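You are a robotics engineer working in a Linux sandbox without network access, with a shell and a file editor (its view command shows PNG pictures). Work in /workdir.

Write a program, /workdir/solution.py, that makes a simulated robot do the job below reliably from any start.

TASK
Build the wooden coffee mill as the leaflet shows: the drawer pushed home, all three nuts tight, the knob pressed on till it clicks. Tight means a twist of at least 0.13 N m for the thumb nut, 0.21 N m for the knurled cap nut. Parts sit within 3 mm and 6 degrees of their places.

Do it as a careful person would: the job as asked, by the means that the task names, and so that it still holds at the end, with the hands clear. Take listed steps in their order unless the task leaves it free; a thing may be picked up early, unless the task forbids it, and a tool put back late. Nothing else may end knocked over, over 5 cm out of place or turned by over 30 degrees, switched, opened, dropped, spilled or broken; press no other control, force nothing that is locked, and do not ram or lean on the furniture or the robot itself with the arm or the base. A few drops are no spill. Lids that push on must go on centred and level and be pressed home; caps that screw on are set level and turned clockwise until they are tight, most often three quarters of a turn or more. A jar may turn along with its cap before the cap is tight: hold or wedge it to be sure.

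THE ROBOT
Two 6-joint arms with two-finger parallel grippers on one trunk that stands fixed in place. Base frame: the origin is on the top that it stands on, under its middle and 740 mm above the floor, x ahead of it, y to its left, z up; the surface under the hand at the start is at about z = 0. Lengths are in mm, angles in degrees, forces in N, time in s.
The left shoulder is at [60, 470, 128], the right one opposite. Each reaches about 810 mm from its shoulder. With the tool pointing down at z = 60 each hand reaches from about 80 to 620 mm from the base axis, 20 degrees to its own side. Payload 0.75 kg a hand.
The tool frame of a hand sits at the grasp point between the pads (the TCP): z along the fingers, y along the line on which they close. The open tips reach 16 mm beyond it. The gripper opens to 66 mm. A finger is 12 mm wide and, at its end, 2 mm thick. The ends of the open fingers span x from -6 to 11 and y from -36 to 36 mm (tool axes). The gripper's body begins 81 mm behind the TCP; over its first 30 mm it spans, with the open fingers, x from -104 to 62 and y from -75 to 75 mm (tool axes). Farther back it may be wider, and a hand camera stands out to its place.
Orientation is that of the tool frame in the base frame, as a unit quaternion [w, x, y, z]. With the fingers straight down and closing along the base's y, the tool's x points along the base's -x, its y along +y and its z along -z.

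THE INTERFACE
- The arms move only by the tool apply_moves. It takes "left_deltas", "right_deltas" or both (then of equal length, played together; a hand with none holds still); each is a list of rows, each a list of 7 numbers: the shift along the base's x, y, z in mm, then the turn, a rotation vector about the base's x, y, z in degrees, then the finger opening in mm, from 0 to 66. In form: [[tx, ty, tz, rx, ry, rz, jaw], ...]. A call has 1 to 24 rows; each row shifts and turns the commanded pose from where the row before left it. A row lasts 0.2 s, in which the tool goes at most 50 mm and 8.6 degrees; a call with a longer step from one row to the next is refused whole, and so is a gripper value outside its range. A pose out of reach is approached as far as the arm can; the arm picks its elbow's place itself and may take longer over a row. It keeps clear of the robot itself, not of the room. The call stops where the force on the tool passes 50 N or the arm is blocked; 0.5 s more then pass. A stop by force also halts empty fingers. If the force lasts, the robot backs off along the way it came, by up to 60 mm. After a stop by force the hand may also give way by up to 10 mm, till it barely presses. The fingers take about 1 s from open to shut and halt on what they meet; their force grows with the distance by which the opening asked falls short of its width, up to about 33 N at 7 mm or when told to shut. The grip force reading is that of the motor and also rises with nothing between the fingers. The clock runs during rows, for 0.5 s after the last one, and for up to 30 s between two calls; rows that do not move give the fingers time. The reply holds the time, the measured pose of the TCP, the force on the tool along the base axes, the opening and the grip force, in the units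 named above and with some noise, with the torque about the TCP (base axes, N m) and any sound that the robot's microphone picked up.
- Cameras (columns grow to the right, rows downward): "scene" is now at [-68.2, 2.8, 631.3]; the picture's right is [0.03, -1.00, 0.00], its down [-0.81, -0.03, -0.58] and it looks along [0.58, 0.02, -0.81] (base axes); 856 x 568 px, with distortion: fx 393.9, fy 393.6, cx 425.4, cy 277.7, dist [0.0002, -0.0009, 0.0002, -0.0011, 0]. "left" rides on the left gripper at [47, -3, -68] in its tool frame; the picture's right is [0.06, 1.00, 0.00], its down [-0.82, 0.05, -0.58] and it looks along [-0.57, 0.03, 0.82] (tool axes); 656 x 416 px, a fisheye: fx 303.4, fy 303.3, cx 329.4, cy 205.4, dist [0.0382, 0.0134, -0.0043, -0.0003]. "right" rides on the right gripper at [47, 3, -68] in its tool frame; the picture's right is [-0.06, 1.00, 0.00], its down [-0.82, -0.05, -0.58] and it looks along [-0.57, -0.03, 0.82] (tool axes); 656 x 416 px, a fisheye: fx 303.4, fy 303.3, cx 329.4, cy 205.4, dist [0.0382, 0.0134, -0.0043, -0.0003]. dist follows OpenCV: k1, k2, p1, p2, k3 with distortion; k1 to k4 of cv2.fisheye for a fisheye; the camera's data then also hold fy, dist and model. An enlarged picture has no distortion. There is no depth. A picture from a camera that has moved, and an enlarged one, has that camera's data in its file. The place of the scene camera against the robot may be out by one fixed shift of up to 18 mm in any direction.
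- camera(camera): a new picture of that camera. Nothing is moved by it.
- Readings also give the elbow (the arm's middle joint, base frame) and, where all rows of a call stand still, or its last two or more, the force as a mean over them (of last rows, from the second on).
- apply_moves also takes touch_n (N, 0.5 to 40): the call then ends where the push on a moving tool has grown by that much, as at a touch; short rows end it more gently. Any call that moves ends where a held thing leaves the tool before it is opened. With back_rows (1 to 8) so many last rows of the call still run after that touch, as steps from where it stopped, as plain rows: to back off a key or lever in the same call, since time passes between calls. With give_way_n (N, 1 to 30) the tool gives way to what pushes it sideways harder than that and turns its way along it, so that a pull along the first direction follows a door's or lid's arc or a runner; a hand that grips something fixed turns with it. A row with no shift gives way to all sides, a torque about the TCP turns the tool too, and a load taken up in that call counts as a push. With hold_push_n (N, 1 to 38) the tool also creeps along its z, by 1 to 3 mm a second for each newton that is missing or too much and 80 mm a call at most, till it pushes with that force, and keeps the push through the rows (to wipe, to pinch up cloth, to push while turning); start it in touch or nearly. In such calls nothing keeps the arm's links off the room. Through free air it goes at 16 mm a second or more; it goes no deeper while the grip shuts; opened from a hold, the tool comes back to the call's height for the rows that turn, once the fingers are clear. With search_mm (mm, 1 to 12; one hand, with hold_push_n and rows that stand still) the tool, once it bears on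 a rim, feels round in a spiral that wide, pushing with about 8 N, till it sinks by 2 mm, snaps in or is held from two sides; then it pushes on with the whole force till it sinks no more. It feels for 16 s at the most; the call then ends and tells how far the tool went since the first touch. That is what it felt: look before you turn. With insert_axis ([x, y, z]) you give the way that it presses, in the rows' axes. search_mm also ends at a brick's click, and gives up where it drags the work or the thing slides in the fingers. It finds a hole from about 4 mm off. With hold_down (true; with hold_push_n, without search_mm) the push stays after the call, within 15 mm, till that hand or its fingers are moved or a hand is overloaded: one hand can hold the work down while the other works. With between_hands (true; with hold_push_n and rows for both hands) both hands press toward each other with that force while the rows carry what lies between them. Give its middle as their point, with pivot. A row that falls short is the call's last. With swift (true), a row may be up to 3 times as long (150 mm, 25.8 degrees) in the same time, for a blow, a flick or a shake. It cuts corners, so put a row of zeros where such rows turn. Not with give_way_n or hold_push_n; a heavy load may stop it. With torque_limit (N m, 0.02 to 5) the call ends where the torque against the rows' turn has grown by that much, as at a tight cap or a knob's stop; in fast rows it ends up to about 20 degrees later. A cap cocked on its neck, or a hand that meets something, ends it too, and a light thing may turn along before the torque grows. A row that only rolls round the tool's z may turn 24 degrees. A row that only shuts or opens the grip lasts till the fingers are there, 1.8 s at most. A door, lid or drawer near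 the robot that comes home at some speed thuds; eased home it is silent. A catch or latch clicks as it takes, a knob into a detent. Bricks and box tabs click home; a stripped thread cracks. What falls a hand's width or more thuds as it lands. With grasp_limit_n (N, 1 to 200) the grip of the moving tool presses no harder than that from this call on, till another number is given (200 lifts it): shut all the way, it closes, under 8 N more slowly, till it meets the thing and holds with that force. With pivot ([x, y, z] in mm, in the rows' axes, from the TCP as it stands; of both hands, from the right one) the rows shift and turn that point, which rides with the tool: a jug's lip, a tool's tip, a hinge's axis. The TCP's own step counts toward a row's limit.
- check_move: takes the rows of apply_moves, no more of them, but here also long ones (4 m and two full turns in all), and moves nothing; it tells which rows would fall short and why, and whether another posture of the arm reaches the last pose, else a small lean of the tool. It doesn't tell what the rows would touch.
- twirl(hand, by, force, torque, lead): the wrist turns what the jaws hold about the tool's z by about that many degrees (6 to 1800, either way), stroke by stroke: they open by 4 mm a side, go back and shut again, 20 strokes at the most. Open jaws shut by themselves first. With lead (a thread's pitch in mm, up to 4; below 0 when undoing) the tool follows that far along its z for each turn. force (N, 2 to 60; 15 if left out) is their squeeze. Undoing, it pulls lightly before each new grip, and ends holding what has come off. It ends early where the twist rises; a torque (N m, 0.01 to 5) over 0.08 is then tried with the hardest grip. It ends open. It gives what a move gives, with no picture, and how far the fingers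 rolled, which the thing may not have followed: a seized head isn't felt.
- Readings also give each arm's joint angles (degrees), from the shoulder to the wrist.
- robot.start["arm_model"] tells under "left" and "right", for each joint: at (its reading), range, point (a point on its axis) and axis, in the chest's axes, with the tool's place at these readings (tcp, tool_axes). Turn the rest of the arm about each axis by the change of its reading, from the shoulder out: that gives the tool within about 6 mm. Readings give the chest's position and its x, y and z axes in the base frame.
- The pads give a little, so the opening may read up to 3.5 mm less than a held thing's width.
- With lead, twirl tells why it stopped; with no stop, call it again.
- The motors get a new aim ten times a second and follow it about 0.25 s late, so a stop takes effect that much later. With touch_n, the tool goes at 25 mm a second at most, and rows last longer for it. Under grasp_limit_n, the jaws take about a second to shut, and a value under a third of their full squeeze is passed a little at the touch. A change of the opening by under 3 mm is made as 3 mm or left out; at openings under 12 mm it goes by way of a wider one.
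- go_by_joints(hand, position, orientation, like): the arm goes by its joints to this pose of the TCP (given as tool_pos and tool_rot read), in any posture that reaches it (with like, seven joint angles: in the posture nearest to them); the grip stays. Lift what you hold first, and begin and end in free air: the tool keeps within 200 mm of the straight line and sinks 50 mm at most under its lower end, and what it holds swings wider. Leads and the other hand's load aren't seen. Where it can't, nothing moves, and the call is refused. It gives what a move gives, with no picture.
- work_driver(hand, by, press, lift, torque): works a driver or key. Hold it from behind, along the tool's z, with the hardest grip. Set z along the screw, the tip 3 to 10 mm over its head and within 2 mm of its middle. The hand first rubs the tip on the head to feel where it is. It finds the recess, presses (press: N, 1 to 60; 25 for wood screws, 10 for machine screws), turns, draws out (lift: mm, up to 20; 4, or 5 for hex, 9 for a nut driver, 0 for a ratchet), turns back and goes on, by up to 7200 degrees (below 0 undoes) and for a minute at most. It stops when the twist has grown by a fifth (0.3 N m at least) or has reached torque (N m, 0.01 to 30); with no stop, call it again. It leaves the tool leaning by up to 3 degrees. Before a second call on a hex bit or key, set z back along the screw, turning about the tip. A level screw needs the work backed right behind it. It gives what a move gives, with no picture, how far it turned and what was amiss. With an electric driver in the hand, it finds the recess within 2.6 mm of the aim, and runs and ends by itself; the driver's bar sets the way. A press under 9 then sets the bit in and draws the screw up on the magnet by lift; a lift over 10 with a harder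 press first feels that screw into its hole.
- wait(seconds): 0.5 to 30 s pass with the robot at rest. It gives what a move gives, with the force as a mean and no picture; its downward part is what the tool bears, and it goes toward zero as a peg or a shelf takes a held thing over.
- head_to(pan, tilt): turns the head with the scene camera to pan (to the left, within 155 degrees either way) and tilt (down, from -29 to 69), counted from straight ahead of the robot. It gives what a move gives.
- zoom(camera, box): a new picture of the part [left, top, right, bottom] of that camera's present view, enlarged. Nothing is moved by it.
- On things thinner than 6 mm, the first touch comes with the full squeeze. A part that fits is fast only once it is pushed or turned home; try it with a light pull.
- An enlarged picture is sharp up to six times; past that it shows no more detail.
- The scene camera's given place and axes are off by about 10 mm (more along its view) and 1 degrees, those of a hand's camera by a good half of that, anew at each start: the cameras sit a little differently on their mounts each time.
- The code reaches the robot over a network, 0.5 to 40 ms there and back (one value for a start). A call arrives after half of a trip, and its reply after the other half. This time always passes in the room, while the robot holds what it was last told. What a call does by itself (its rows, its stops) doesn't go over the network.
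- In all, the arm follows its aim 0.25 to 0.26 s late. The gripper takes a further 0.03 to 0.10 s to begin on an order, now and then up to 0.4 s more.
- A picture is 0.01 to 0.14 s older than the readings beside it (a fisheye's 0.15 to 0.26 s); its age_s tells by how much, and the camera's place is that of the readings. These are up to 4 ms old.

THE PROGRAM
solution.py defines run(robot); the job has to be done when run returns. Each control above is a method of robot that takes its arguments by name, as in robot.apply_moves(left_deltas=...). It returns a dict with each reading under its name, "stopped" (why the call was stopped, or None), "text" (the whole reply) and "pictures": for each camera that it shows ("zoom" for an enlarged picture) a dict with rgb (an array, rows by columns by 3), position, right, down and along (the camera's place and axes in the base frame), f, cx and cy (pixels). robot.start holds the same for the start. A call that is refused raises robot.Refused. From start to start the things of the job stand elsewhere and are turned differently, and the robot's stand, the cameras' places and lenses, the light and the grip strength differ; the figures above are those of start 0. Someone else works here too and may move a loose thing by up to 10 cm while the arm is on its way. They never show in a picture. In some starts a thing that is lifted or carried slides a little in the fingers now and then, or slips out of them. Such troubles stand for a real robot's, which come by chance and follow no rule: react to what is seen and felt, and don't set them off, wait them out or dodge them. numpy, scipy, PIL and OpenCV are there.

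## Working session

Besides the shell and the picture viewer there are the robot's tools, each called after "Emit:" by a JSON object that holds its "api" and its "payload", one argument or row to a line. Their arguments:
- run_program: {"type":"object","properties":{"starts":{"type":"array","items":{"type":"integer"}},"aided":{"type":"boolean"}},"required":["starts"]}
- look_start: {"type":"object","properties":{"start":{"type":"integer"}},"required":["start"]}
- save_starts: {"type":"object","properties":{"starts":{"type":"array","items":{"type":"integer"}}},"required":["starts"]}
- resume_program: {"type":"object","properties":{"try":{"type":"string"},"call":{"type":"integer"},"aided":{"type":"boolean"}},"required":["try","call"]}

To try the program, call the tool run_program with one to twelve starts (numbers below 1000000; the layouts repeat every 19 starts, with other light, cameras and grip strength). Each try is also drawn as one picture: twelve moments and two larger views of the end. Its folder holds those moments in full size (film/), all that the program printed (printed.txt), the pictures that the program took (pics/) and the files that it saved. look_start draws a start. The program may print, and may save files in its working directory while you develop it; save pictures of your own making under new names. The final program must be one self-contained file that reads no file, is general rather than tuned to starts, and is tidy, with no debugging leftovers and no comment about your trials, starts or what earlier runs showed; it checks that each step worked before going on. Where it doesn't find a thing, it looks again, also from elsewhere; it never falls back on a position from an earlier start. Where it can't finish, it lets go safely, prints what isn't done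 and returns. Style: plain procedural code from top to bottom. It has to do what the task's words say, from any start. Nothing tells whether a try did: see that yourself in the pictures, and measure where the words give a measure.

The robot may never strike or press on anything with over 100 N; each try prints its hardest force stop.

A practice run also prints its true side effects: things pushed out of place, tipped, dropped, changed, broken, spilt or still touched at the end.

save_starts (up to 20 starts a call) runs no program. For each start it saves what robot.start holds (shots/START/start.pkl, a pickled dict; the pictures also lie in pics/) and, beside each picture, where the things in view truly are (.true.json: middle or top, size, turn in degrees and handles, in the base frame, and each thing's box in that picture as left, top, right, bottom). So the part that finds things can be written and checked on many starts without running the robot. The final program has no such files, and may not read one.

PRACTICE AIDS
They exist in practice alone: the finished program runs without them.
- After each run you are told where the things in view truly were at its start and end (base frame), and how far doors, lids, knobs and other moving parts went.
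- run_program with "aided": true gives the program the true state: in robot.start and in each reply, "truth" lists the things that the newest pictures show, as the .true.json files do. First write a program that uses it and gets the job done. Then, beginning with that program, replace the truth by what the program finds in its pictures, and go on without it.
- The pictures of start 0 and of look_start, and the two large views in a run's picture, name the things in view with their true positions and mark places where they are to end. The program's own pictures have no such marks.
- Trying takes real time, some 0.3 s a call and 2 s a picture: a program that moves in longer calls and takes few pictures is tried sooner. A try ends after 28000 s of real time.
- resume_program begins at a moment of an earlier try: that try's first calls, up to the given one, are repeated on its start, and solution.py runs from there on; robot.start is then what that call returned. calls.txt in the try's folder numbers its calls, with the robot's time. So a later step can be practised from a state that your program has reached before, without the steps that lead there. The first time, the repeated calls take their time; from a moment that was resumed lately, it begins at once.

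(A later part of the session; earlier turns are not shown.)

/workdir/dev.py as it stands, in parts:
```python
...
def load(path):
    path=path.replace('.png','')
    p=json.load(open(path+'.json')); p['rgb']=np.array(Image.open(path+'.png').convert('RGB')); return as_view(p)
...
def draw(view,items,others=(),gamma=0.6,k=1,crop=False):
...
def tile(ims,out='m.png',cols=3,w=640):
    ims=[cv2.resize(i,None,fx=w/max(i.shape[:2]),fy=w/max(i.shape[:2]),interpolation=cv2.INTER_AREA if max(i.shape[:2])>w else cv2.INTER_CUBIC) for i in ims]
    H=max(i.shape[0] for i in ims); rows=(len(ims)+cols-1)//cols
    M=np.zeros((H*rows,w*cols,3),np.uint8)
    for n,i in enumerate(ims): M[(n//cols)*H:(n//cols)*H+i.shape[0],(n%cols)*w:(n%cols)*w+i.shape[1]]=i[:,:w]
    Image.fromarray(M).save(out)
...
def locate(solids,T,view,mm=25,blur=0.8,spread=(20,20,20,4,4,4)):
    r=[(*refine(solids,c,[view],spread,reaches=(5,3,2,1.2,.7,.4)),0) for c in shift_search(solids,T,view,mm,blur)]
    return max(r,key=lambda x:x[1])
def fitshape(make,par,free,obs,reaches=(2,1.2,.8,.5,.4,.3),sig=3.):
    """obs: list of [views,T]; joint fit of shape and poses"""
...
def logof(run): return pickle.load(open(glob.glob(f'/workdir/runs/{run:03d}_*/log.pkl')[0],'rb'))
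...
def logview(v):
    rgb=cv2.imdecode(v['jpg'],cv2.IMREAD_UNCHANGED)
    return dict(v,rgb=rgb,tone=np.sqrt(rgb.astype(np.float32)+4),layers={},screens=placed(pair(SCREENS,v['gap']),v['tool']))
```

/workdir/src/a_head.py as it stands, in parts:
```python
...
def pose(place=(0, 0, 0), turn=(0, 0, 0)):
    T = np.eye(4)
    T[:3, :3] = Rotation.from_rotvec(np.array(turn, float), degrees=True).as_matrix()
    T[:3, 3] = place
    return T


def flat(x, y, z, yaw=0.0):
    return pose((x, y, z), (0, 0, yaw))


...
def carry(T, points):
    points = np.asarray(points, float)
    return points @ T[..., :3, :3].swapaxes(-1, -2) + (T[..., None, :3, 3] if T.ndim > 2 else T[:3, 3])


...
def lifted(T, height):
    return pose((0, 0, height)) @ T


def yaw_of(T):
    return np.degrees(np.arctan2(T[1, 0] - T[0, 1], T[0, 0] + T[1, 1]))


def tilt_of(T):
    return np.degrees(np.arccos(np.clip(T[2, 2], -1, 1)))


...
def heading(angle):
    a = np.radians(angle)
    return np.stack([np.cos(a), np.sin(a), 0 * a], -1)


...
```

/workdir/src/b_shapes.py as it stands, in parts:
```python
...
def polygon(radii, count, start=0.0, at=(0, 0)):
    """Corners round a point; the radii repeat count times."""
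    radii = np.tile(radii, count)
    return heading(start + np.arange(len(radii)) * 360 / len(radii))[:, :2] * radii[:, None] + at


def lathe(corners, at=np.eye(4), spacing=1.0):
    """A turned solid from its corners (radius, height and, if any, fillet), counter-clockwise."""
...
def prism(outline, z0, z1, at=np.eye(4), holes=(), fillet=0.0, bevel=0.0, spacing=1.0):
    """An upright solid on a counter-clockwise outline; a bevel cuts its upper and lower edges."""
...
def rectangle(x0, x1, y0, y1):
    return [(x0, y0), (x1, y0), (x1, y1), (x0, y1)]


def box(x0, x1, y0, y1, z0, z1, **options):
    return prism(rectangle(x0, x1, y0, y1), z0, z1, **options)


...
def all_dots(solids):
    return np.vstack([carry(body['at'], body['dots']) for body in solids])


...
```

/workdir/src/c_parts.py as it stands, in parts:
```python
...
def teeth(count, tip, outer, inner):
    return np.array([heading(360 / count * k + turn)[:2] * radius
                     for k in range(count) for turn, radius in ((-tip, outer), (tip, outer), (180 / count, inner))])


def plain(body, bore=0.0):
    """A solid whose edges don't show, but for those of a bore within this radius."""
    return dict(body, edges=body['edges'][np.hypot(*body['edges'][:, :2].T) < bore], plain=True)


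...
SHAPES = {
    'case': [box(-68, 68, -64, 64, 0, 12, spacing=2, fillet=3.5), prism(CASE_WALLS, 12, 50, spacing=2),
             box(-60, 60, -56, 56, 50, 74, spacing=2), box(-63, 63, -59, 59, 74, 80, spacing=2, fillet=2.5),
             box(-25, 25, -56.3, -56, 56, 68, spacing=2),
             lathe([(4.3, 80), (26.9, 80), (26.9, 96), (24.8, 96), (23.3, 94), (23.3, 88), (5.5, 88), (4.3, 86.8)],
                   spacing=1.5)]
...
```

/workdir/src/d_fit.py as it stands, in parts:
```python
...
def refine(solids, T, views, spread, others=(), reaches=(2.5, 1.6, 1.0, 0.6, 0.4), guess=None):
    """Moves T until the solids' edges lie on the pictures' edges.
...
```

View /workdir/m.png

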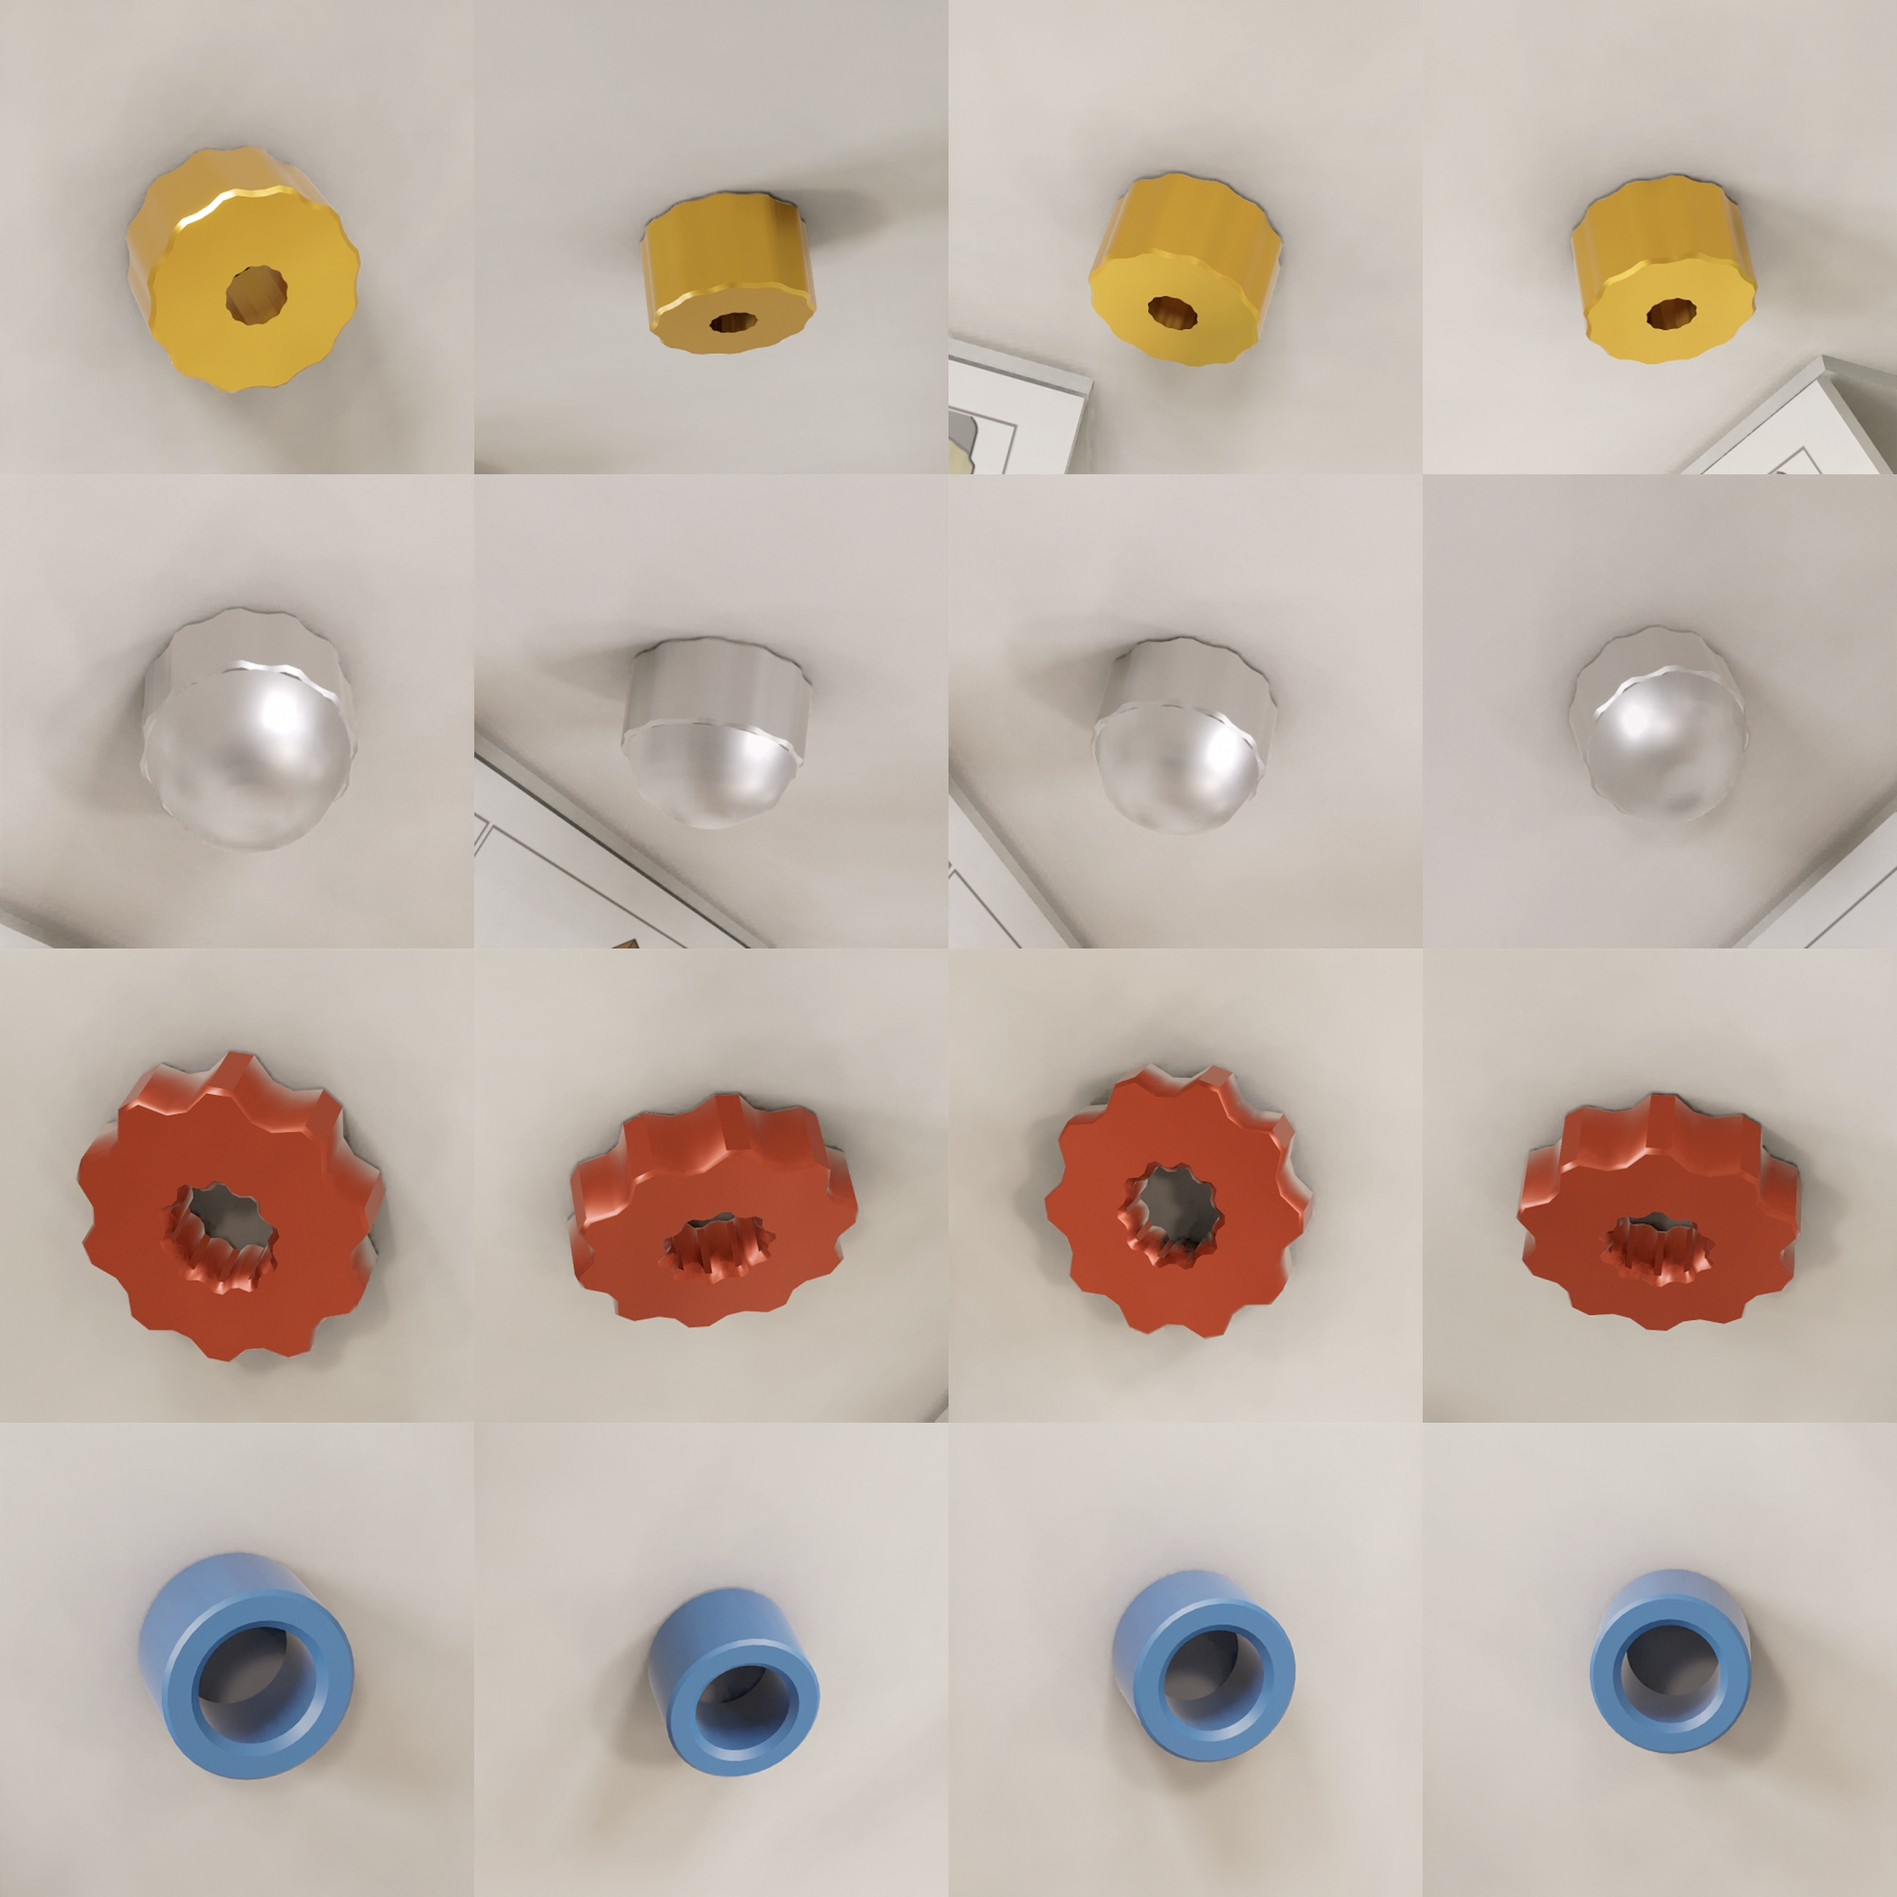

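View /workdir/m2.png

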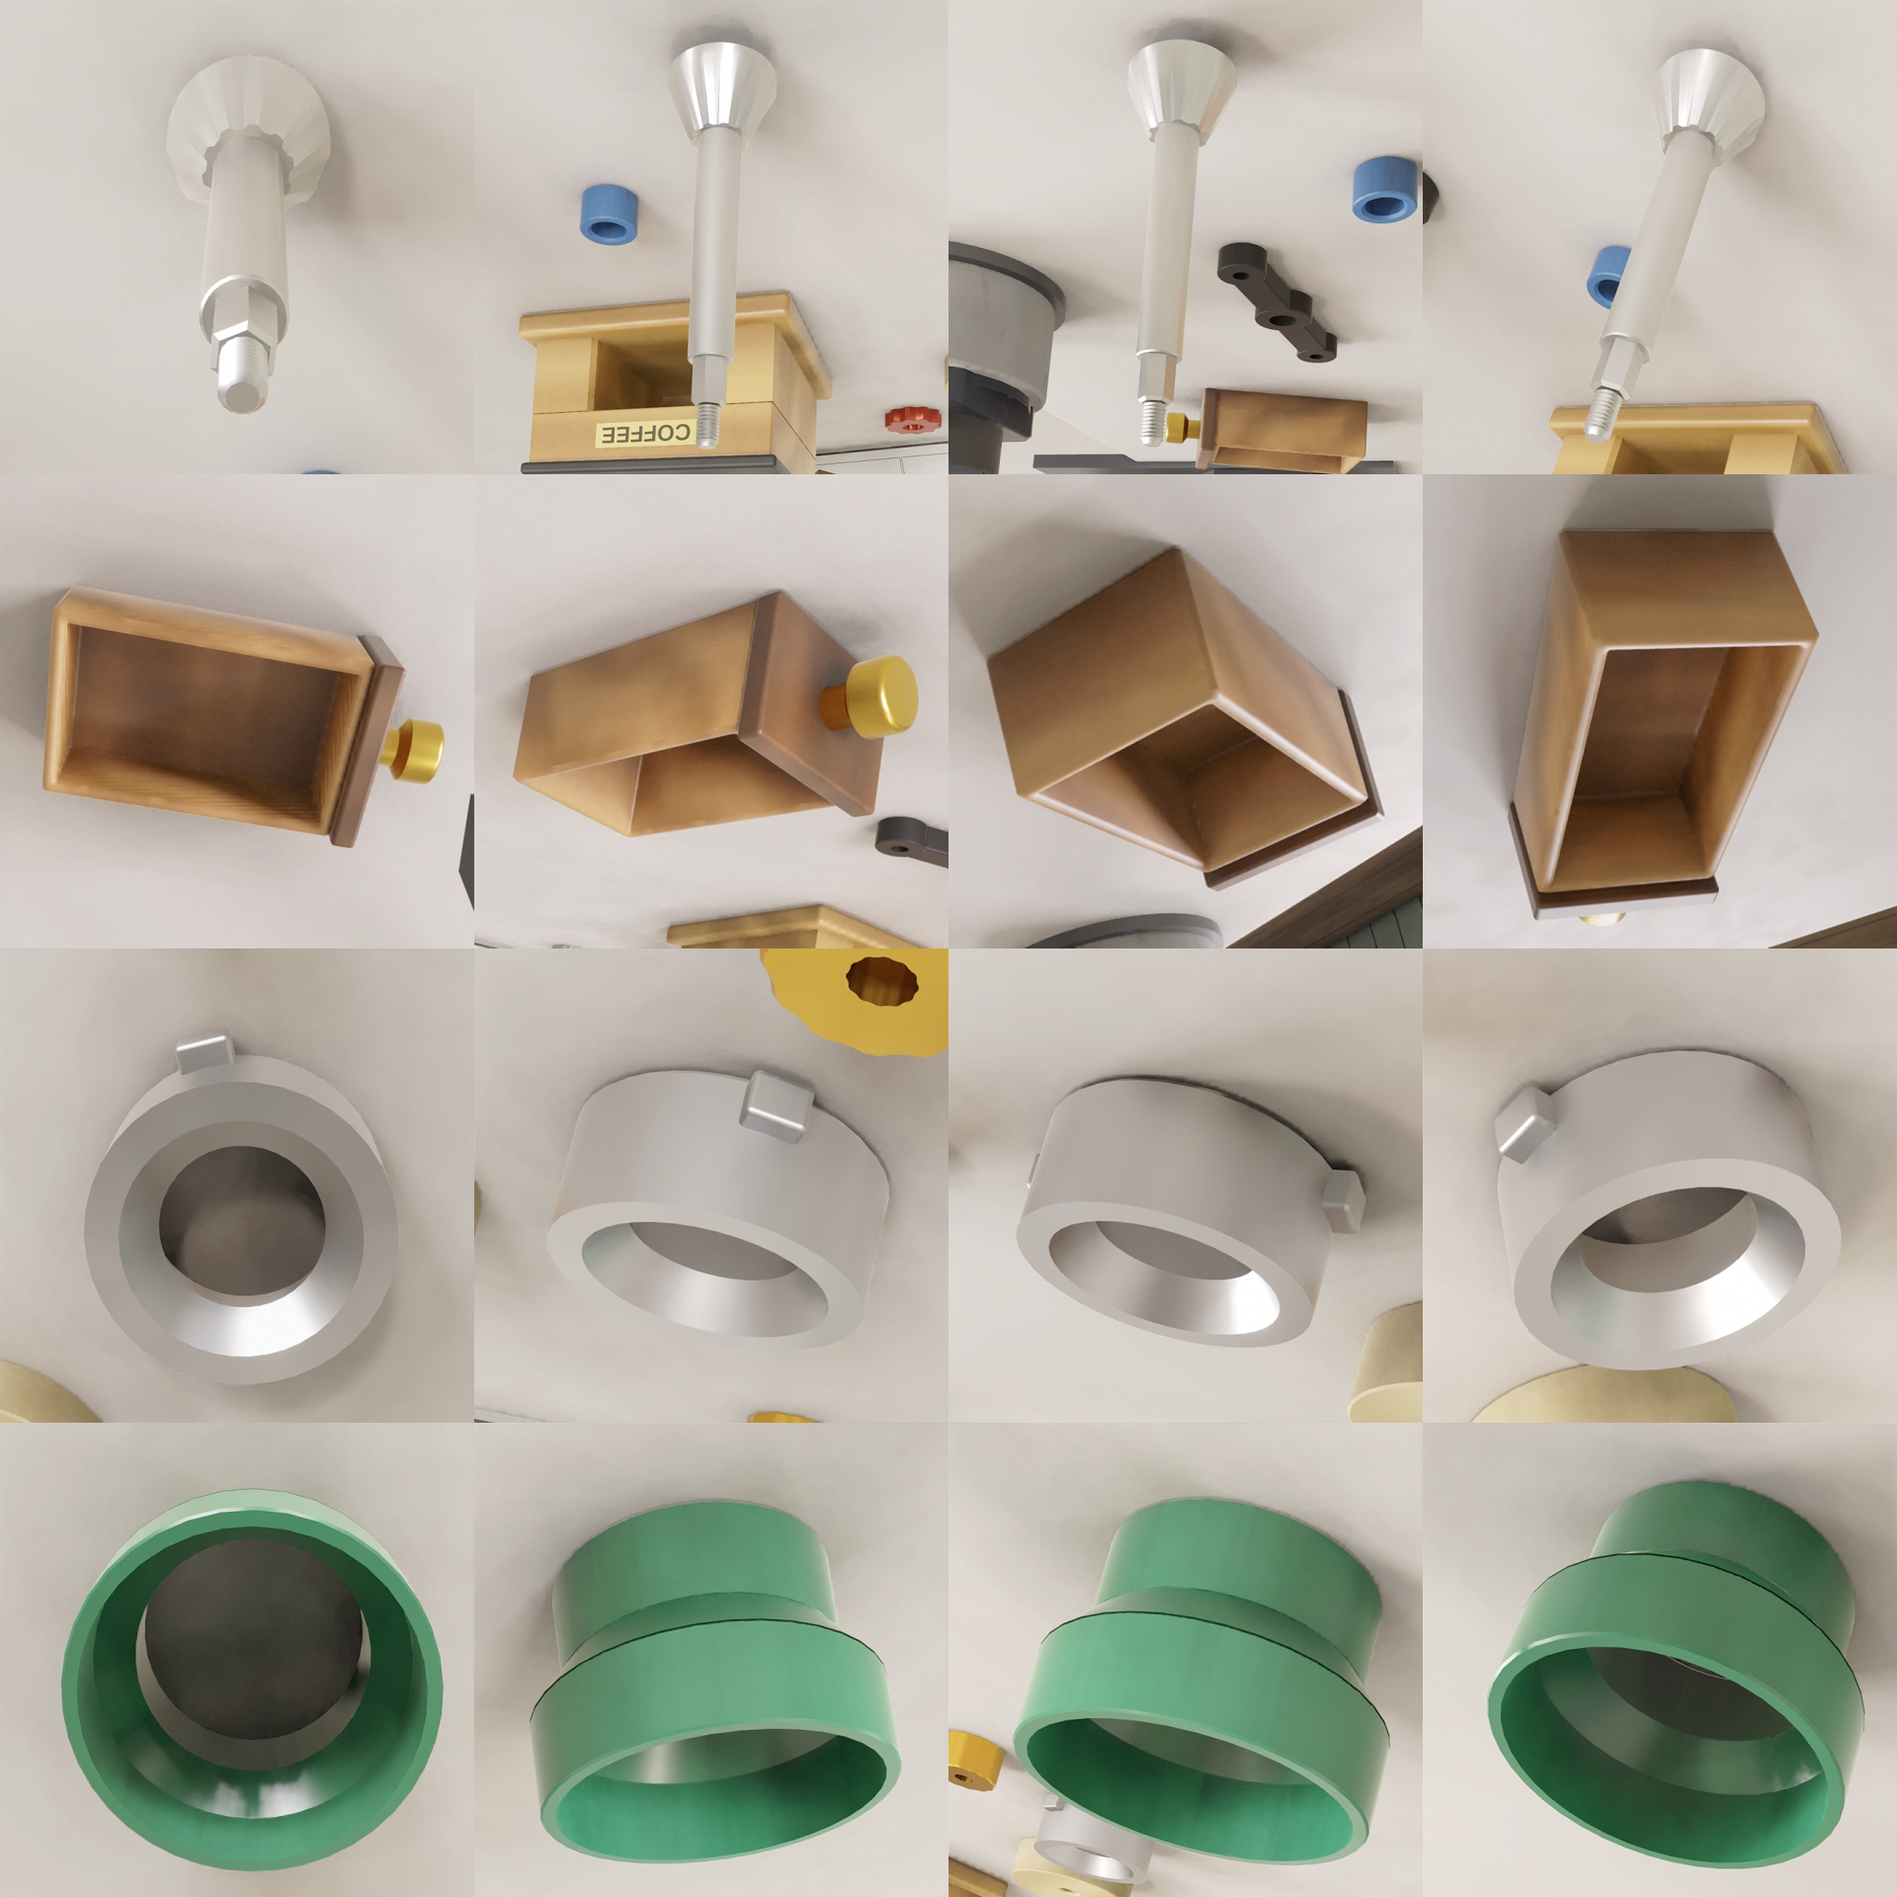

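```bash
cd /workdir && python3 - <<'E'
import json,glob,collections
S=collections.defaultdict(set)
for f in glob.glob('shots/*/pics/000_scene.true.json'):
    for t in json.load(open(f))['things']: S[t['name']].add(tuple(t['size']))
for k,v in S.items(): print(k,v)
E
cat g4.py | head -60; cat g5.py | head -60
cat > an9.py <<'E'
exec(open('dev.py').read())
L=logof(8)
ims={}
for v in L['views']:
    v=logview(v)
    for kind,T,share,guess in v['fits']: ims.setdefault(kind,[]).append((v,T,guess))
def tri(views,Ts,mid):
    # scale s and point p: c_i + s*(m_i-c_i) = p
    A=[];b=[]
    for v,T in zip(views,Ts):
        c=v['at'][:3,3]; m=carry(T,mid); A.append(np.c_[np.eye(3),-(m-c)]); b.append(c)
    A=np.vstack(A);b=np.concatenate(b); x=np.linalg.lstsq(A,b,rcond=None)[0]
    return x[3],x[:3]-[0,0,0],(A@x-b).reshape(-1,3)
if __name__=='__main__':
  for k in ims:
    if k=='case': continue
    vs=[v for v,_,_ in ims[k]]; d=all_dots(SHAPES[k]); mid=(d.min(0)+d.max(0))/2
    if k not in('crank','drawer'): mid[:2]=0
    R=[locate(SHAPES[k],T,v,6,0.5,(30,30,30,1,1,20)) for v,T,g in ims[k]]
    s,p,res=tri(vs,[r[0] for r in R],mid)
    print(k,'share',np.array([r[1] for r in R]),'scale %.3f'%s,'off truth',p-carry(ims[k][0][2],mid),'res',np.abs(res).max())
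E
python3 an9.py
```

```text
mill case {(136.0, 128.0, 156.0)}
burr shaft {(30.0, 30.0, 111.0)}
ring burr {(44.0, 53.0, 19.0)}
mill hopper {(76.0, 76.0, 50.0)}
bearing bridge {(118.0, 25.0, 10.0)}
nylon collar {(20.0, 20.0, 13.0)}
notched wheel {(35.0, 35.0, 9.0)}
mill crank {(101.0, 22.0, 25.0)}
mill drawer {(58.0, 124.0, 40.0)}
thumb nut {(21.0, 21.0, 13.0)}
knurled cap nut {(22.0, 22.0, 19.0)}
crank knob {(30.0, 30.0, 38.0)}
shaft block {(54.0, 54.0, 16.0)}
leaflet {(420.0, 193.0, 265.0)}
from g2 import *
def cap(p):
    g=P(p)
    return [prism(polygon([g.ro,g.rv],g.n,g.a),0,g.h,fillet=.3,spacing=.7),lathe([(0,g.h),(g.d0,g.h),(g.d1,g.h+(g.H-g.h)*.38,6),(g.d2,g.h+(g.H-g.h)*.75,6),(g.d3,g.H-.2,6),(0,g.H)],spacing=.7)]
def knob(p):
    g=P(p); return [lathe([(g.hr,12),(g.hr,1),(g.hr+1,0),(g.r-.6,0),(g.r,.6),(g.r,g.z0),(g.R,g.z1,3),(g.R,g.z2),(g.rt,g.h),(0,g.h),(0,12)])]
def best(make,par,T0,v,yaws,mm=25,blur=.6):
    r=[locate(make(par),T0@flat(0,0,0,y),v,mm,blur,(15,15,15,2,2,6)) for y in yaws]
    print([round(x[1],2) for x in r]); return max(r,key=lambda x:x[1])[0]
def go2(make,par,fixed,obs,reaches=(1.5,1.2,.8,.5,.4,.3,.2)):
    print('--',make.__name__)
    par=fitshape(make,par,[k for k in par if k not in fixed],obs,reaches=reaches)
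    for o in obs: print(o[1][:3,3],round(yaw_of(o[1]),1),round(tilt_of(o[1]),1))
    return [draw(v,[(make(par),o[1])],crop=True,k=2,gamma=.6) for o in obs for v in o[0]]
if __name__=='__main__':
    ims=[]
    p=dict(ri=6.3,ci=1,ro=10,co=.5,h=13); v=rp(3,110); ims+=go2(collar,p,['ro'],[[[v],best(collar,p,flat(343,-357,0),v,[0])]])
    p=dict(a=0,aw=4,ro=17.5,rv=14.5,h=9,ho=6.6,hi=5.9,ha=0); v=rp(3,153); ims+=go2(wheel,p,['ro','a'],[[[v],best(wheel,p,flat(197,53,0,173),v,[0,18])]])
    p=dict(ro=10.5,rv=9.8,a=0,h=13,ri=3); v=rp(3,167); ims+=go2(nut,p,['ro','a'],[[[v],best(nut,p,flat(388,295,0,55),v,[0,15])]])
    p=dict(ro=11,rv=10.3,n=14,a=0,h=11,d0=10,d1=9.2,d2=6.5,d3=2,H=19)
    for n in (12,14,16):
        p['n']=n; v=rp(5,396); T=best(cap,p,flat(134,-271,-5,64),v,[0,180/n])
        ims+=go2(cap,p,['ro','a','n'],[[[v],T]])
    p=dict(hr=3.3,r=12,z0=18,R=15,z1=25,z2=32,rt=8,h=38)
    obs=[]
    for v in (rp(4,186),rp(3,160)):
        r=[locate(knob(p),flat(272,50,14,y)@pose(turn=(0,98,0))@flat(0,0,-19),v,25,1.,(15,15,15,5,5,15)) for y in range(0,360,20)]
        obs.append([[v],max(r,key=lambda x:x[1])[0]]); print(obs[-1][1])
    ims+=go2(knob,p,['R'],obs,reaches=(3,2,1.5,1,.7,.5,.3))
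    tile(ims,cols=4,w=420)
from g4 import *
def teeth(n,a,w,ro,rv): return np.array([heading(360/n*k+a+d)[:2]*r for k in range(n) for d,r in((-w,ro),(w,ro),(180/n,rv))])
def wheel(p):
    g=P(p); return [prism(teeth(10,0,g.aw,g.ro,g.rv),0,g.h,holes=[polygon([g.ho,g.hi],12,g.ha)],bevel=g.b,spacing=.7)]
def nut(p):
    g=P(p); return [prism(teeth(12,0,g.aw,g.ro,g.rv),0,g.h,bevel=g.b,spacing=.7),lathe([(g.ri,0),(g.ri+1,0,1),(g.ri+1,g.h,1),(g.ri,g.h)],spacing=.5)]
def cap(p):
    g=P(p)
    return [prism(teeth(g.n,0,g.aw,g.ro,g.rv),0,g.h,bevel=g.b,spacing=.7),lathe([(0,g.h)]+[(g.d0*np.cos(a),g.h+(g.H-g.h)*np.sin(a),.6) for a in np.radians([0,18,36,54,72])]+[(0,g.H)],spacing=.7)]
def crank(p):
    g=P(p)
    return [lathe([(g.hx+1,0,1),(g.ro,0,.6),(g.ro,g.h,.6),(g.hx+1,g.h,1)]),prism(polygon([g.hx+1.8],6,30),0,g.h,holes=[polygon([g.hx],6,30)],spacing=.7),box(9,g.L-6,-g.w,g.w,g.b0,g.b1,fillet=.8),
      lathe([(0,g.e0),(g.er,g.e0,.6),(g.er,g.e1,.6),(g.pr,g.e1),(g.pr,g.top-g.c),(g.pr-g.c,g.top),(0,g.top)],flat(g.L,0,0))]
def drawer(p):
    g=P(p)
    return [prism(rectangle(-g.w,g.w,0,g.L),g.z0,g.h,holes=[rectangle(-g.w+g.t,g.w-g.t,g.t2,g.L-g.t)],spacing=1.5,fillet=.3),box(-g.w+1,g.w-1,1,g.L-1,g.z0,g.fl,spacing=1.5),box(-g.fw,g.fw,-g.ft,0,0,g.fh,fillet=1.5,spacing=1.5),
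      lathe([(0,g.ft),(g.nr,g.ft),(g.nr,g.k0),(g.kr,g.k1,.6),(g.kr,g.k2,1.5),(0,g.k2)],pose((0,0,g.kz),(90,0,0)))]
if __name__=='__main__':
    ims=[]
    p=dict(aw=4,ro=17.5,rv=14.5,h=9,ho=6.2,hi=5.2,ha=0,b=.7); v=rp(3,153); ims+=go2(wheel,p,['ro'],[[[v],best(wheel,p,flat(197,53,0,173),v,[0,18])]])
    p=dict(ro=10.5,rv=9.8,aw=3,h=13,ri=3,b=.5); v=rp(3,167); ims+=go2(nut,p,['ro'],[[[v],best(nut,p,flat(388,295,0,55),v,[0,15])]])
    p=dict(ro=11,rv=10.3,n=12,aw=3,h=11,d0=9.8,H=19,b=.5)
    obs=[[[v],best(cap,p,flat(134,-271,-5,64),v,[0,15])] for v in (rp(5,396),rp(5,402))]
    ims+=go2(cap,p,['ro','n'],obs)
    p=dict(hx=5.2,ro=11,h=10,L=80,w=6,b0=0,b1=7,e0=0,er=9.5,e1=8,pr=3.3,top=25,c=1)
    obs=[[v,best(crank,p,flat(176,-228,0,77)@flat(-39.5,0,0),v[0],[0],blur=1)] for v in ([rp(4,139),rp(4,140),rp(4,141)],[rp(4,147),rp(4,148)],[rp(3,117)])]
    a=go2(crank,p,['L'],obs,reaches=(3,2,1.5,1,.7,.5,.3)); ims+=[a[0],a[3],a[4],a[5]]
    p=dict(w=25,L=92,z0=0,h=37,t=3.5,t2=3.5,fl=3,fw=29,ft=8,fh=40,nr=5,k0=18,k1=20,kr=9,k2=30,kz=20)
    obs=[[[v],best(drawer,p,flat(504,-402,0,-108)@flat(0,-31,0),v,[0],blur=1.5)] for v in (rp(4,127),rp(4,133),rp(3,103))]
    ims+=go2(drawer,p,['fw'],obs,reaches=(5,4,3,2,1.5,1,.7,.5))
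    tile(ims,cols=4,w=400)
shaft share [0.3  0.29 0.3  0.31] scale 1.006 off truth [0.08 2.54 1.02] res 1.0714538690141637
ring share [0.5  0.42 0.57 0.42] scale 1.007 off truth [ 0.7  -0.19  1.71] res 0.8071342216711912
hopper share [0.43 0.47 0.41 0.41] scale 1.010 off truth [2.18 1.26 2.01] res 0.8880624264033372
bridge share [0.46 0.53 0.55 0.53] scale 1.005 off truth [-1.09  1.52  0.7 ] res 0.473335283055917
collar share [0.61 0.6  0.62 0.64] scale 1.042 off truth [0.02 1.83 1.39] res 0.8588346152731674
wheel share [0.27 0.3  0.25 0.29] scale 1.031 off truth [-0.   -0.53  1.92] res 0.6296964437027555
crank share [0.41 0.41 0.59 0.51] scale 1.004 off truth [-1.14  0.55  0.14] res 1.0047125275692679
drawer share [0.23 0.29 0.24 0.24] scale 1.011 off truth [-2.14  1.23 -1.46] res 5.366457143397383
thumb nut share [0.47 0.51 0.19 0.51] scale 1.086 off truth [ 1.16 -0.64  2.43] res 1.6326276468247585
cap nut share [0.1  0.22 0.25 0.24] scale 1.061 off truth [ 0.86 -0.06 -2.29] res 21.691709151780344
knob share [0.46 0.47 0.51 0.47] scale 1.003 off truth [-1.72  0.69 -0.17] res 0.9452523783552351
```

```bash
cd /workdir && cat > g8.py <<'E'
from an9 import *
class P:
    def __init__(s,d): s.__dict__.update(d)
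def nut(p):
    g=P(p); return [prism(polygon([g.ro,g.rm,g.rv,g.rm],12),0,g.h,bevel=g.b,spacing=.7),plain(lathe([(g.ri,0),(5,0),(5,g.h),(g.ri,g.h)],spacing=.5),4.5)]
def cap(p):
    g=P(p)
    return [prism(polygon([g.ro,g.rm,g.rv,g.rm],12),0,g.h,bevel=g.b,spacing=.7),lathe([(0,g.h),(g.d0,g.h)]+[(g.d1,g.z1,.6),(g.d2,g.z2,.6),(g.d3,g.z3,.6),(g.d4,g.H-.3,.6),(0,g.H)],spacing=.7)]
def wheel(p):
    g=P(p); return [prism(teeth(10,g.aw,g.ro,g.rv),0,g.h,bevel=g.b,spacing=.7,holes=[teeth(10,g.aw,g.ho,g.hi)])]
def wheel2(p):
    g=P(p)
    o=np.array([heading(36*k+t)[:2]*r for k in range(10) for t,r in((-g.aw,g.ro),(g.aw,g.ro),(18-g.av,g.rv),(18+g.av,g.rv))])
    return [prism(o,0,g.h,bevel=g.b,spacing=.7,holes=[o*g.ho/g.ro])]
def collar(p):
    g=P(p); return [lathe([(g.ri,g.ci),(g.ri+g.ci,0),(g.ro-g.co,0),(g.ro,g.co),(g.ro,g.h-g.co),(g.ro-g.co,g.h),(g.ri+g.ci,g.h),(g.ri,g.h-g.ci)],spacing=.7)]
def drawer(p):
    g=P(p)
    return [prism(rectangle(-g.w,g.w,0,g.L),g.z0,g.h,holes=[rectangle(-g.w+g.t,g.w-g.t,g.t2,g.L-g.t)],spacing=1.5,fillet=g.f),plain(box(-g.w+1,g.w-1,1,g.L-1,g.z0,4,spacing=1.5)),box(-g.fw,g.fw,-g.ft,0,g.f0,g.fh,fillet=1.5,spacing=1.5),
      lathe([(0,g.ft),(g.nr,g.ft),(g.nr,g.k0),(g.kr,g.k1,.6),(g.kr,g.k2,1.5),(0,g.k2)],pose((0,0,g.kz),(90,0,0)))]
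def go(kind,make,par,fixed,yaws=(0,),reaches=(1.5,1.2,.8,.5,.4,.3,.2),mm=8,blur=.5,mid=None):
    obs=[]
    for v,T,g in ims[kind]:
        r=[locate(make(par),lifted(g,1)@flat(0,0,0,y),v,mm,blur,(15,15,5,1,1,6)) for y in yaws]
        obs.append([[v],max(r,key=lambda x:x[1])[0]])
    par=fitshape(make,par,[k for k in par if k not in fixed],obs,reaches=reaches)
    sh=[refine(make(par),o[1],o[0],(9,9,9,2,2,9),reaches=(.5,.3))[1] for o in obs]
    s,p,res=tri([o[0][0] for o in obs],[o[1] for o in obs],np.array([0,0,0.]))
    print(kind,'shares',np.array(sh),'scale %.3f'%s,p-ims[kind][0][2][:3,3],'res',np.abs(res).max(),'yaws',[round(yaw_of(o[1])-yaw_of(ims[kind][0][2]),1) for o in obs],[round(tilt_of(o[1]),1) for o in obs])
    print('   scaled',{k:round(v*s,2) for k,v in par.items()})
    return [draw(o[0][0],[(make(par),o[1])],crop=True,k=2,gamma=.7) for o in obs]
if __name__=='__main__':
    o=[]
    o+=go('thumb nut',nut,dict(ro=11.5,rm=11.15,rv=10.8,h=13.3,ri=3.3,b=.5),['ro'],(0,10,20))
    o+=go('cap nut',cap,dict(ro=12,rm=11.6,rv=11.2,h=11,b=.5,d0=11.1,d1=10.5,z1=13.5,d2=9,z2=15.8,d3=6.5,z3=17.7,d4=3.3,H=19.3),['ro','z1','z2','d3','d4'],(0,10,20))
    o+=go('wheel',wheel2,dict(aw=3.5,av=4,ro=18,rv=15.3,h=9.2,b=.6,ho=6.5),['ro'],(0,12,24))
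    o+=go('drawer',drawer,dict(w=25,L=92,z0=0,h=37,t=3.4,t2=3.4,f=.59,fw=29,ft=9,f0=0,fh=40,nr=5.7,k0=17.8,k1=20.6,kr=9.5,k2=31,kz=20.5),['fw','z0','f'],reaches=(4,3,2,1.5,1,.7,.5),blur=1)
    tile(o,cols=4,w=450)
E
python3 g8.py
```

```text
rm=11.18(0.04) rv=10.83(0.03) h=13.10(0.05) ri=3.23(0.03) b=0.48(0.02)
thumb nut shares [0.39 0.45 0.43 0.47] scale 1.000 [ 0.86 -0.74  2.4 ] res 0.5333952714618704 yaws [np.float64(11.5), np.float64(12.4), np.float64(11.4), np.float64(12.0)] [np.float64(0.5), np.float64(0.1), np.float64(0.6), np.float64(0.5)]
   scaled {'ro': np.float64(11.5), 'rm': np.float64(11.18), 'rv': np.float64(10.83), 'h': np.float64(13.11), 'ri': np.float64(3.23), 'b': np.float64(0.48)}
rm=11.70(0.05) rv=11.30(0.05) h=10.94(0.08) b=0.49(0.03) d0=11.07(0.04) d1=9.93(0.09) d2=8.99(0.08) z3=17.26(0.22) H=19.68(0.14)
cap nut shares [0.31 0.26 0.32 0.27] scale 1.012 [-0.11  0.18  0.34] res 0.8687809700792286 yaws [np.float64(11.9), np.float64(13.7), np.float64(11.2), np.float64(11.7)] [np.float64(0.4), np.float64(1.9), np.float64(0.6), np.float64(0.3)]
   scaled {'ro': np.float64(12.14), 'rm': np.float64(11.84), 'rv': np.float64(11.43), 'h': np.float64(11.07), 'b': np.float64(0.5), 'd0': np.float64(11.2), 'd1': np.float64(10.05), 'z1': np.float64(13.66), 'd2': np.float64(9.09), 'z2': np.float64(15.98), 'd3': np.float64(6.58), 'z3': np.float64(17.46), 'd4': np.float64(3.34), 'H': np.float64(19.91)}
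aw=4.48(0.10) av=4.54(0.17) rv=15.83(0.02) h=9.28(0.04) b=0.00(0.01) ho=7.67(0.02)
wheel shares [0.41 0.42 0.34 0.49] scale 0.982 [ 0.08 -1.19  1.51] res 1.1339957422481177 yaws [np.float64(-4.3), np.float64(-4.0), np.float64(-4.0), np.float64(-4.1)] [np.float64(0.7), np.float64(0.3), np.float64(1.6), np.float64(0.5)]
   scaled {'aw': np.float64(4.4), 'av': np.float64(4.45), 'ro': np.float64(17.68), 'rv': np.float64(15.54), 'h': np.float64(9.11), 'b': np.float64(0.0), 'ho': np.float64(7.53)}
w=25.46(0.12) L=93.05(0.43) h=38.72(0.17) t=0.32(0.04) t2=2.44(0.13) ft=8.66(0.14) f0=2.18(0.16) fh=40.99(0.24) nr=5.72(0.14) k0=16.92(0.20) k1=19.93(0.26) kr=9.79(0.10) k2=30.79(0.22) kz=22.17(0.17)
drawer shares [0.31 0.51 0.32 0.29] scale 0.991 [-4.78  0.82 -3.18] res 1.7032837647745964 yaws [np.float64(0.8), np.float64(0.9), np.float64(0.1), np.float64(0.2)] [np.float64(3.8), np.float64(1.3), np.float64(3.1), np.float64(1.9)]
   scaled {'w': np.float64(25.24), 'L': np.float64(92.24), 'z0': np.float64(0.0), 'h': np.float64(38.38), 't': np.float64(0.31), 't2': np.float64(2.42), 'f': np.float64(0.58), 'fw': np.float64(28.75), 'ft': np.float64(8.58), 'f0': np.float64(2.16), 'fh': np.float64(40.63), 'nr': np.float64(5.67), 'k0': np.float64(16.77), 'k1': np.float64(19.75), 'kr': np.float64(9.71), 'k2': np.float64(30.52), 'kz': np.float64(21.98)}
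```

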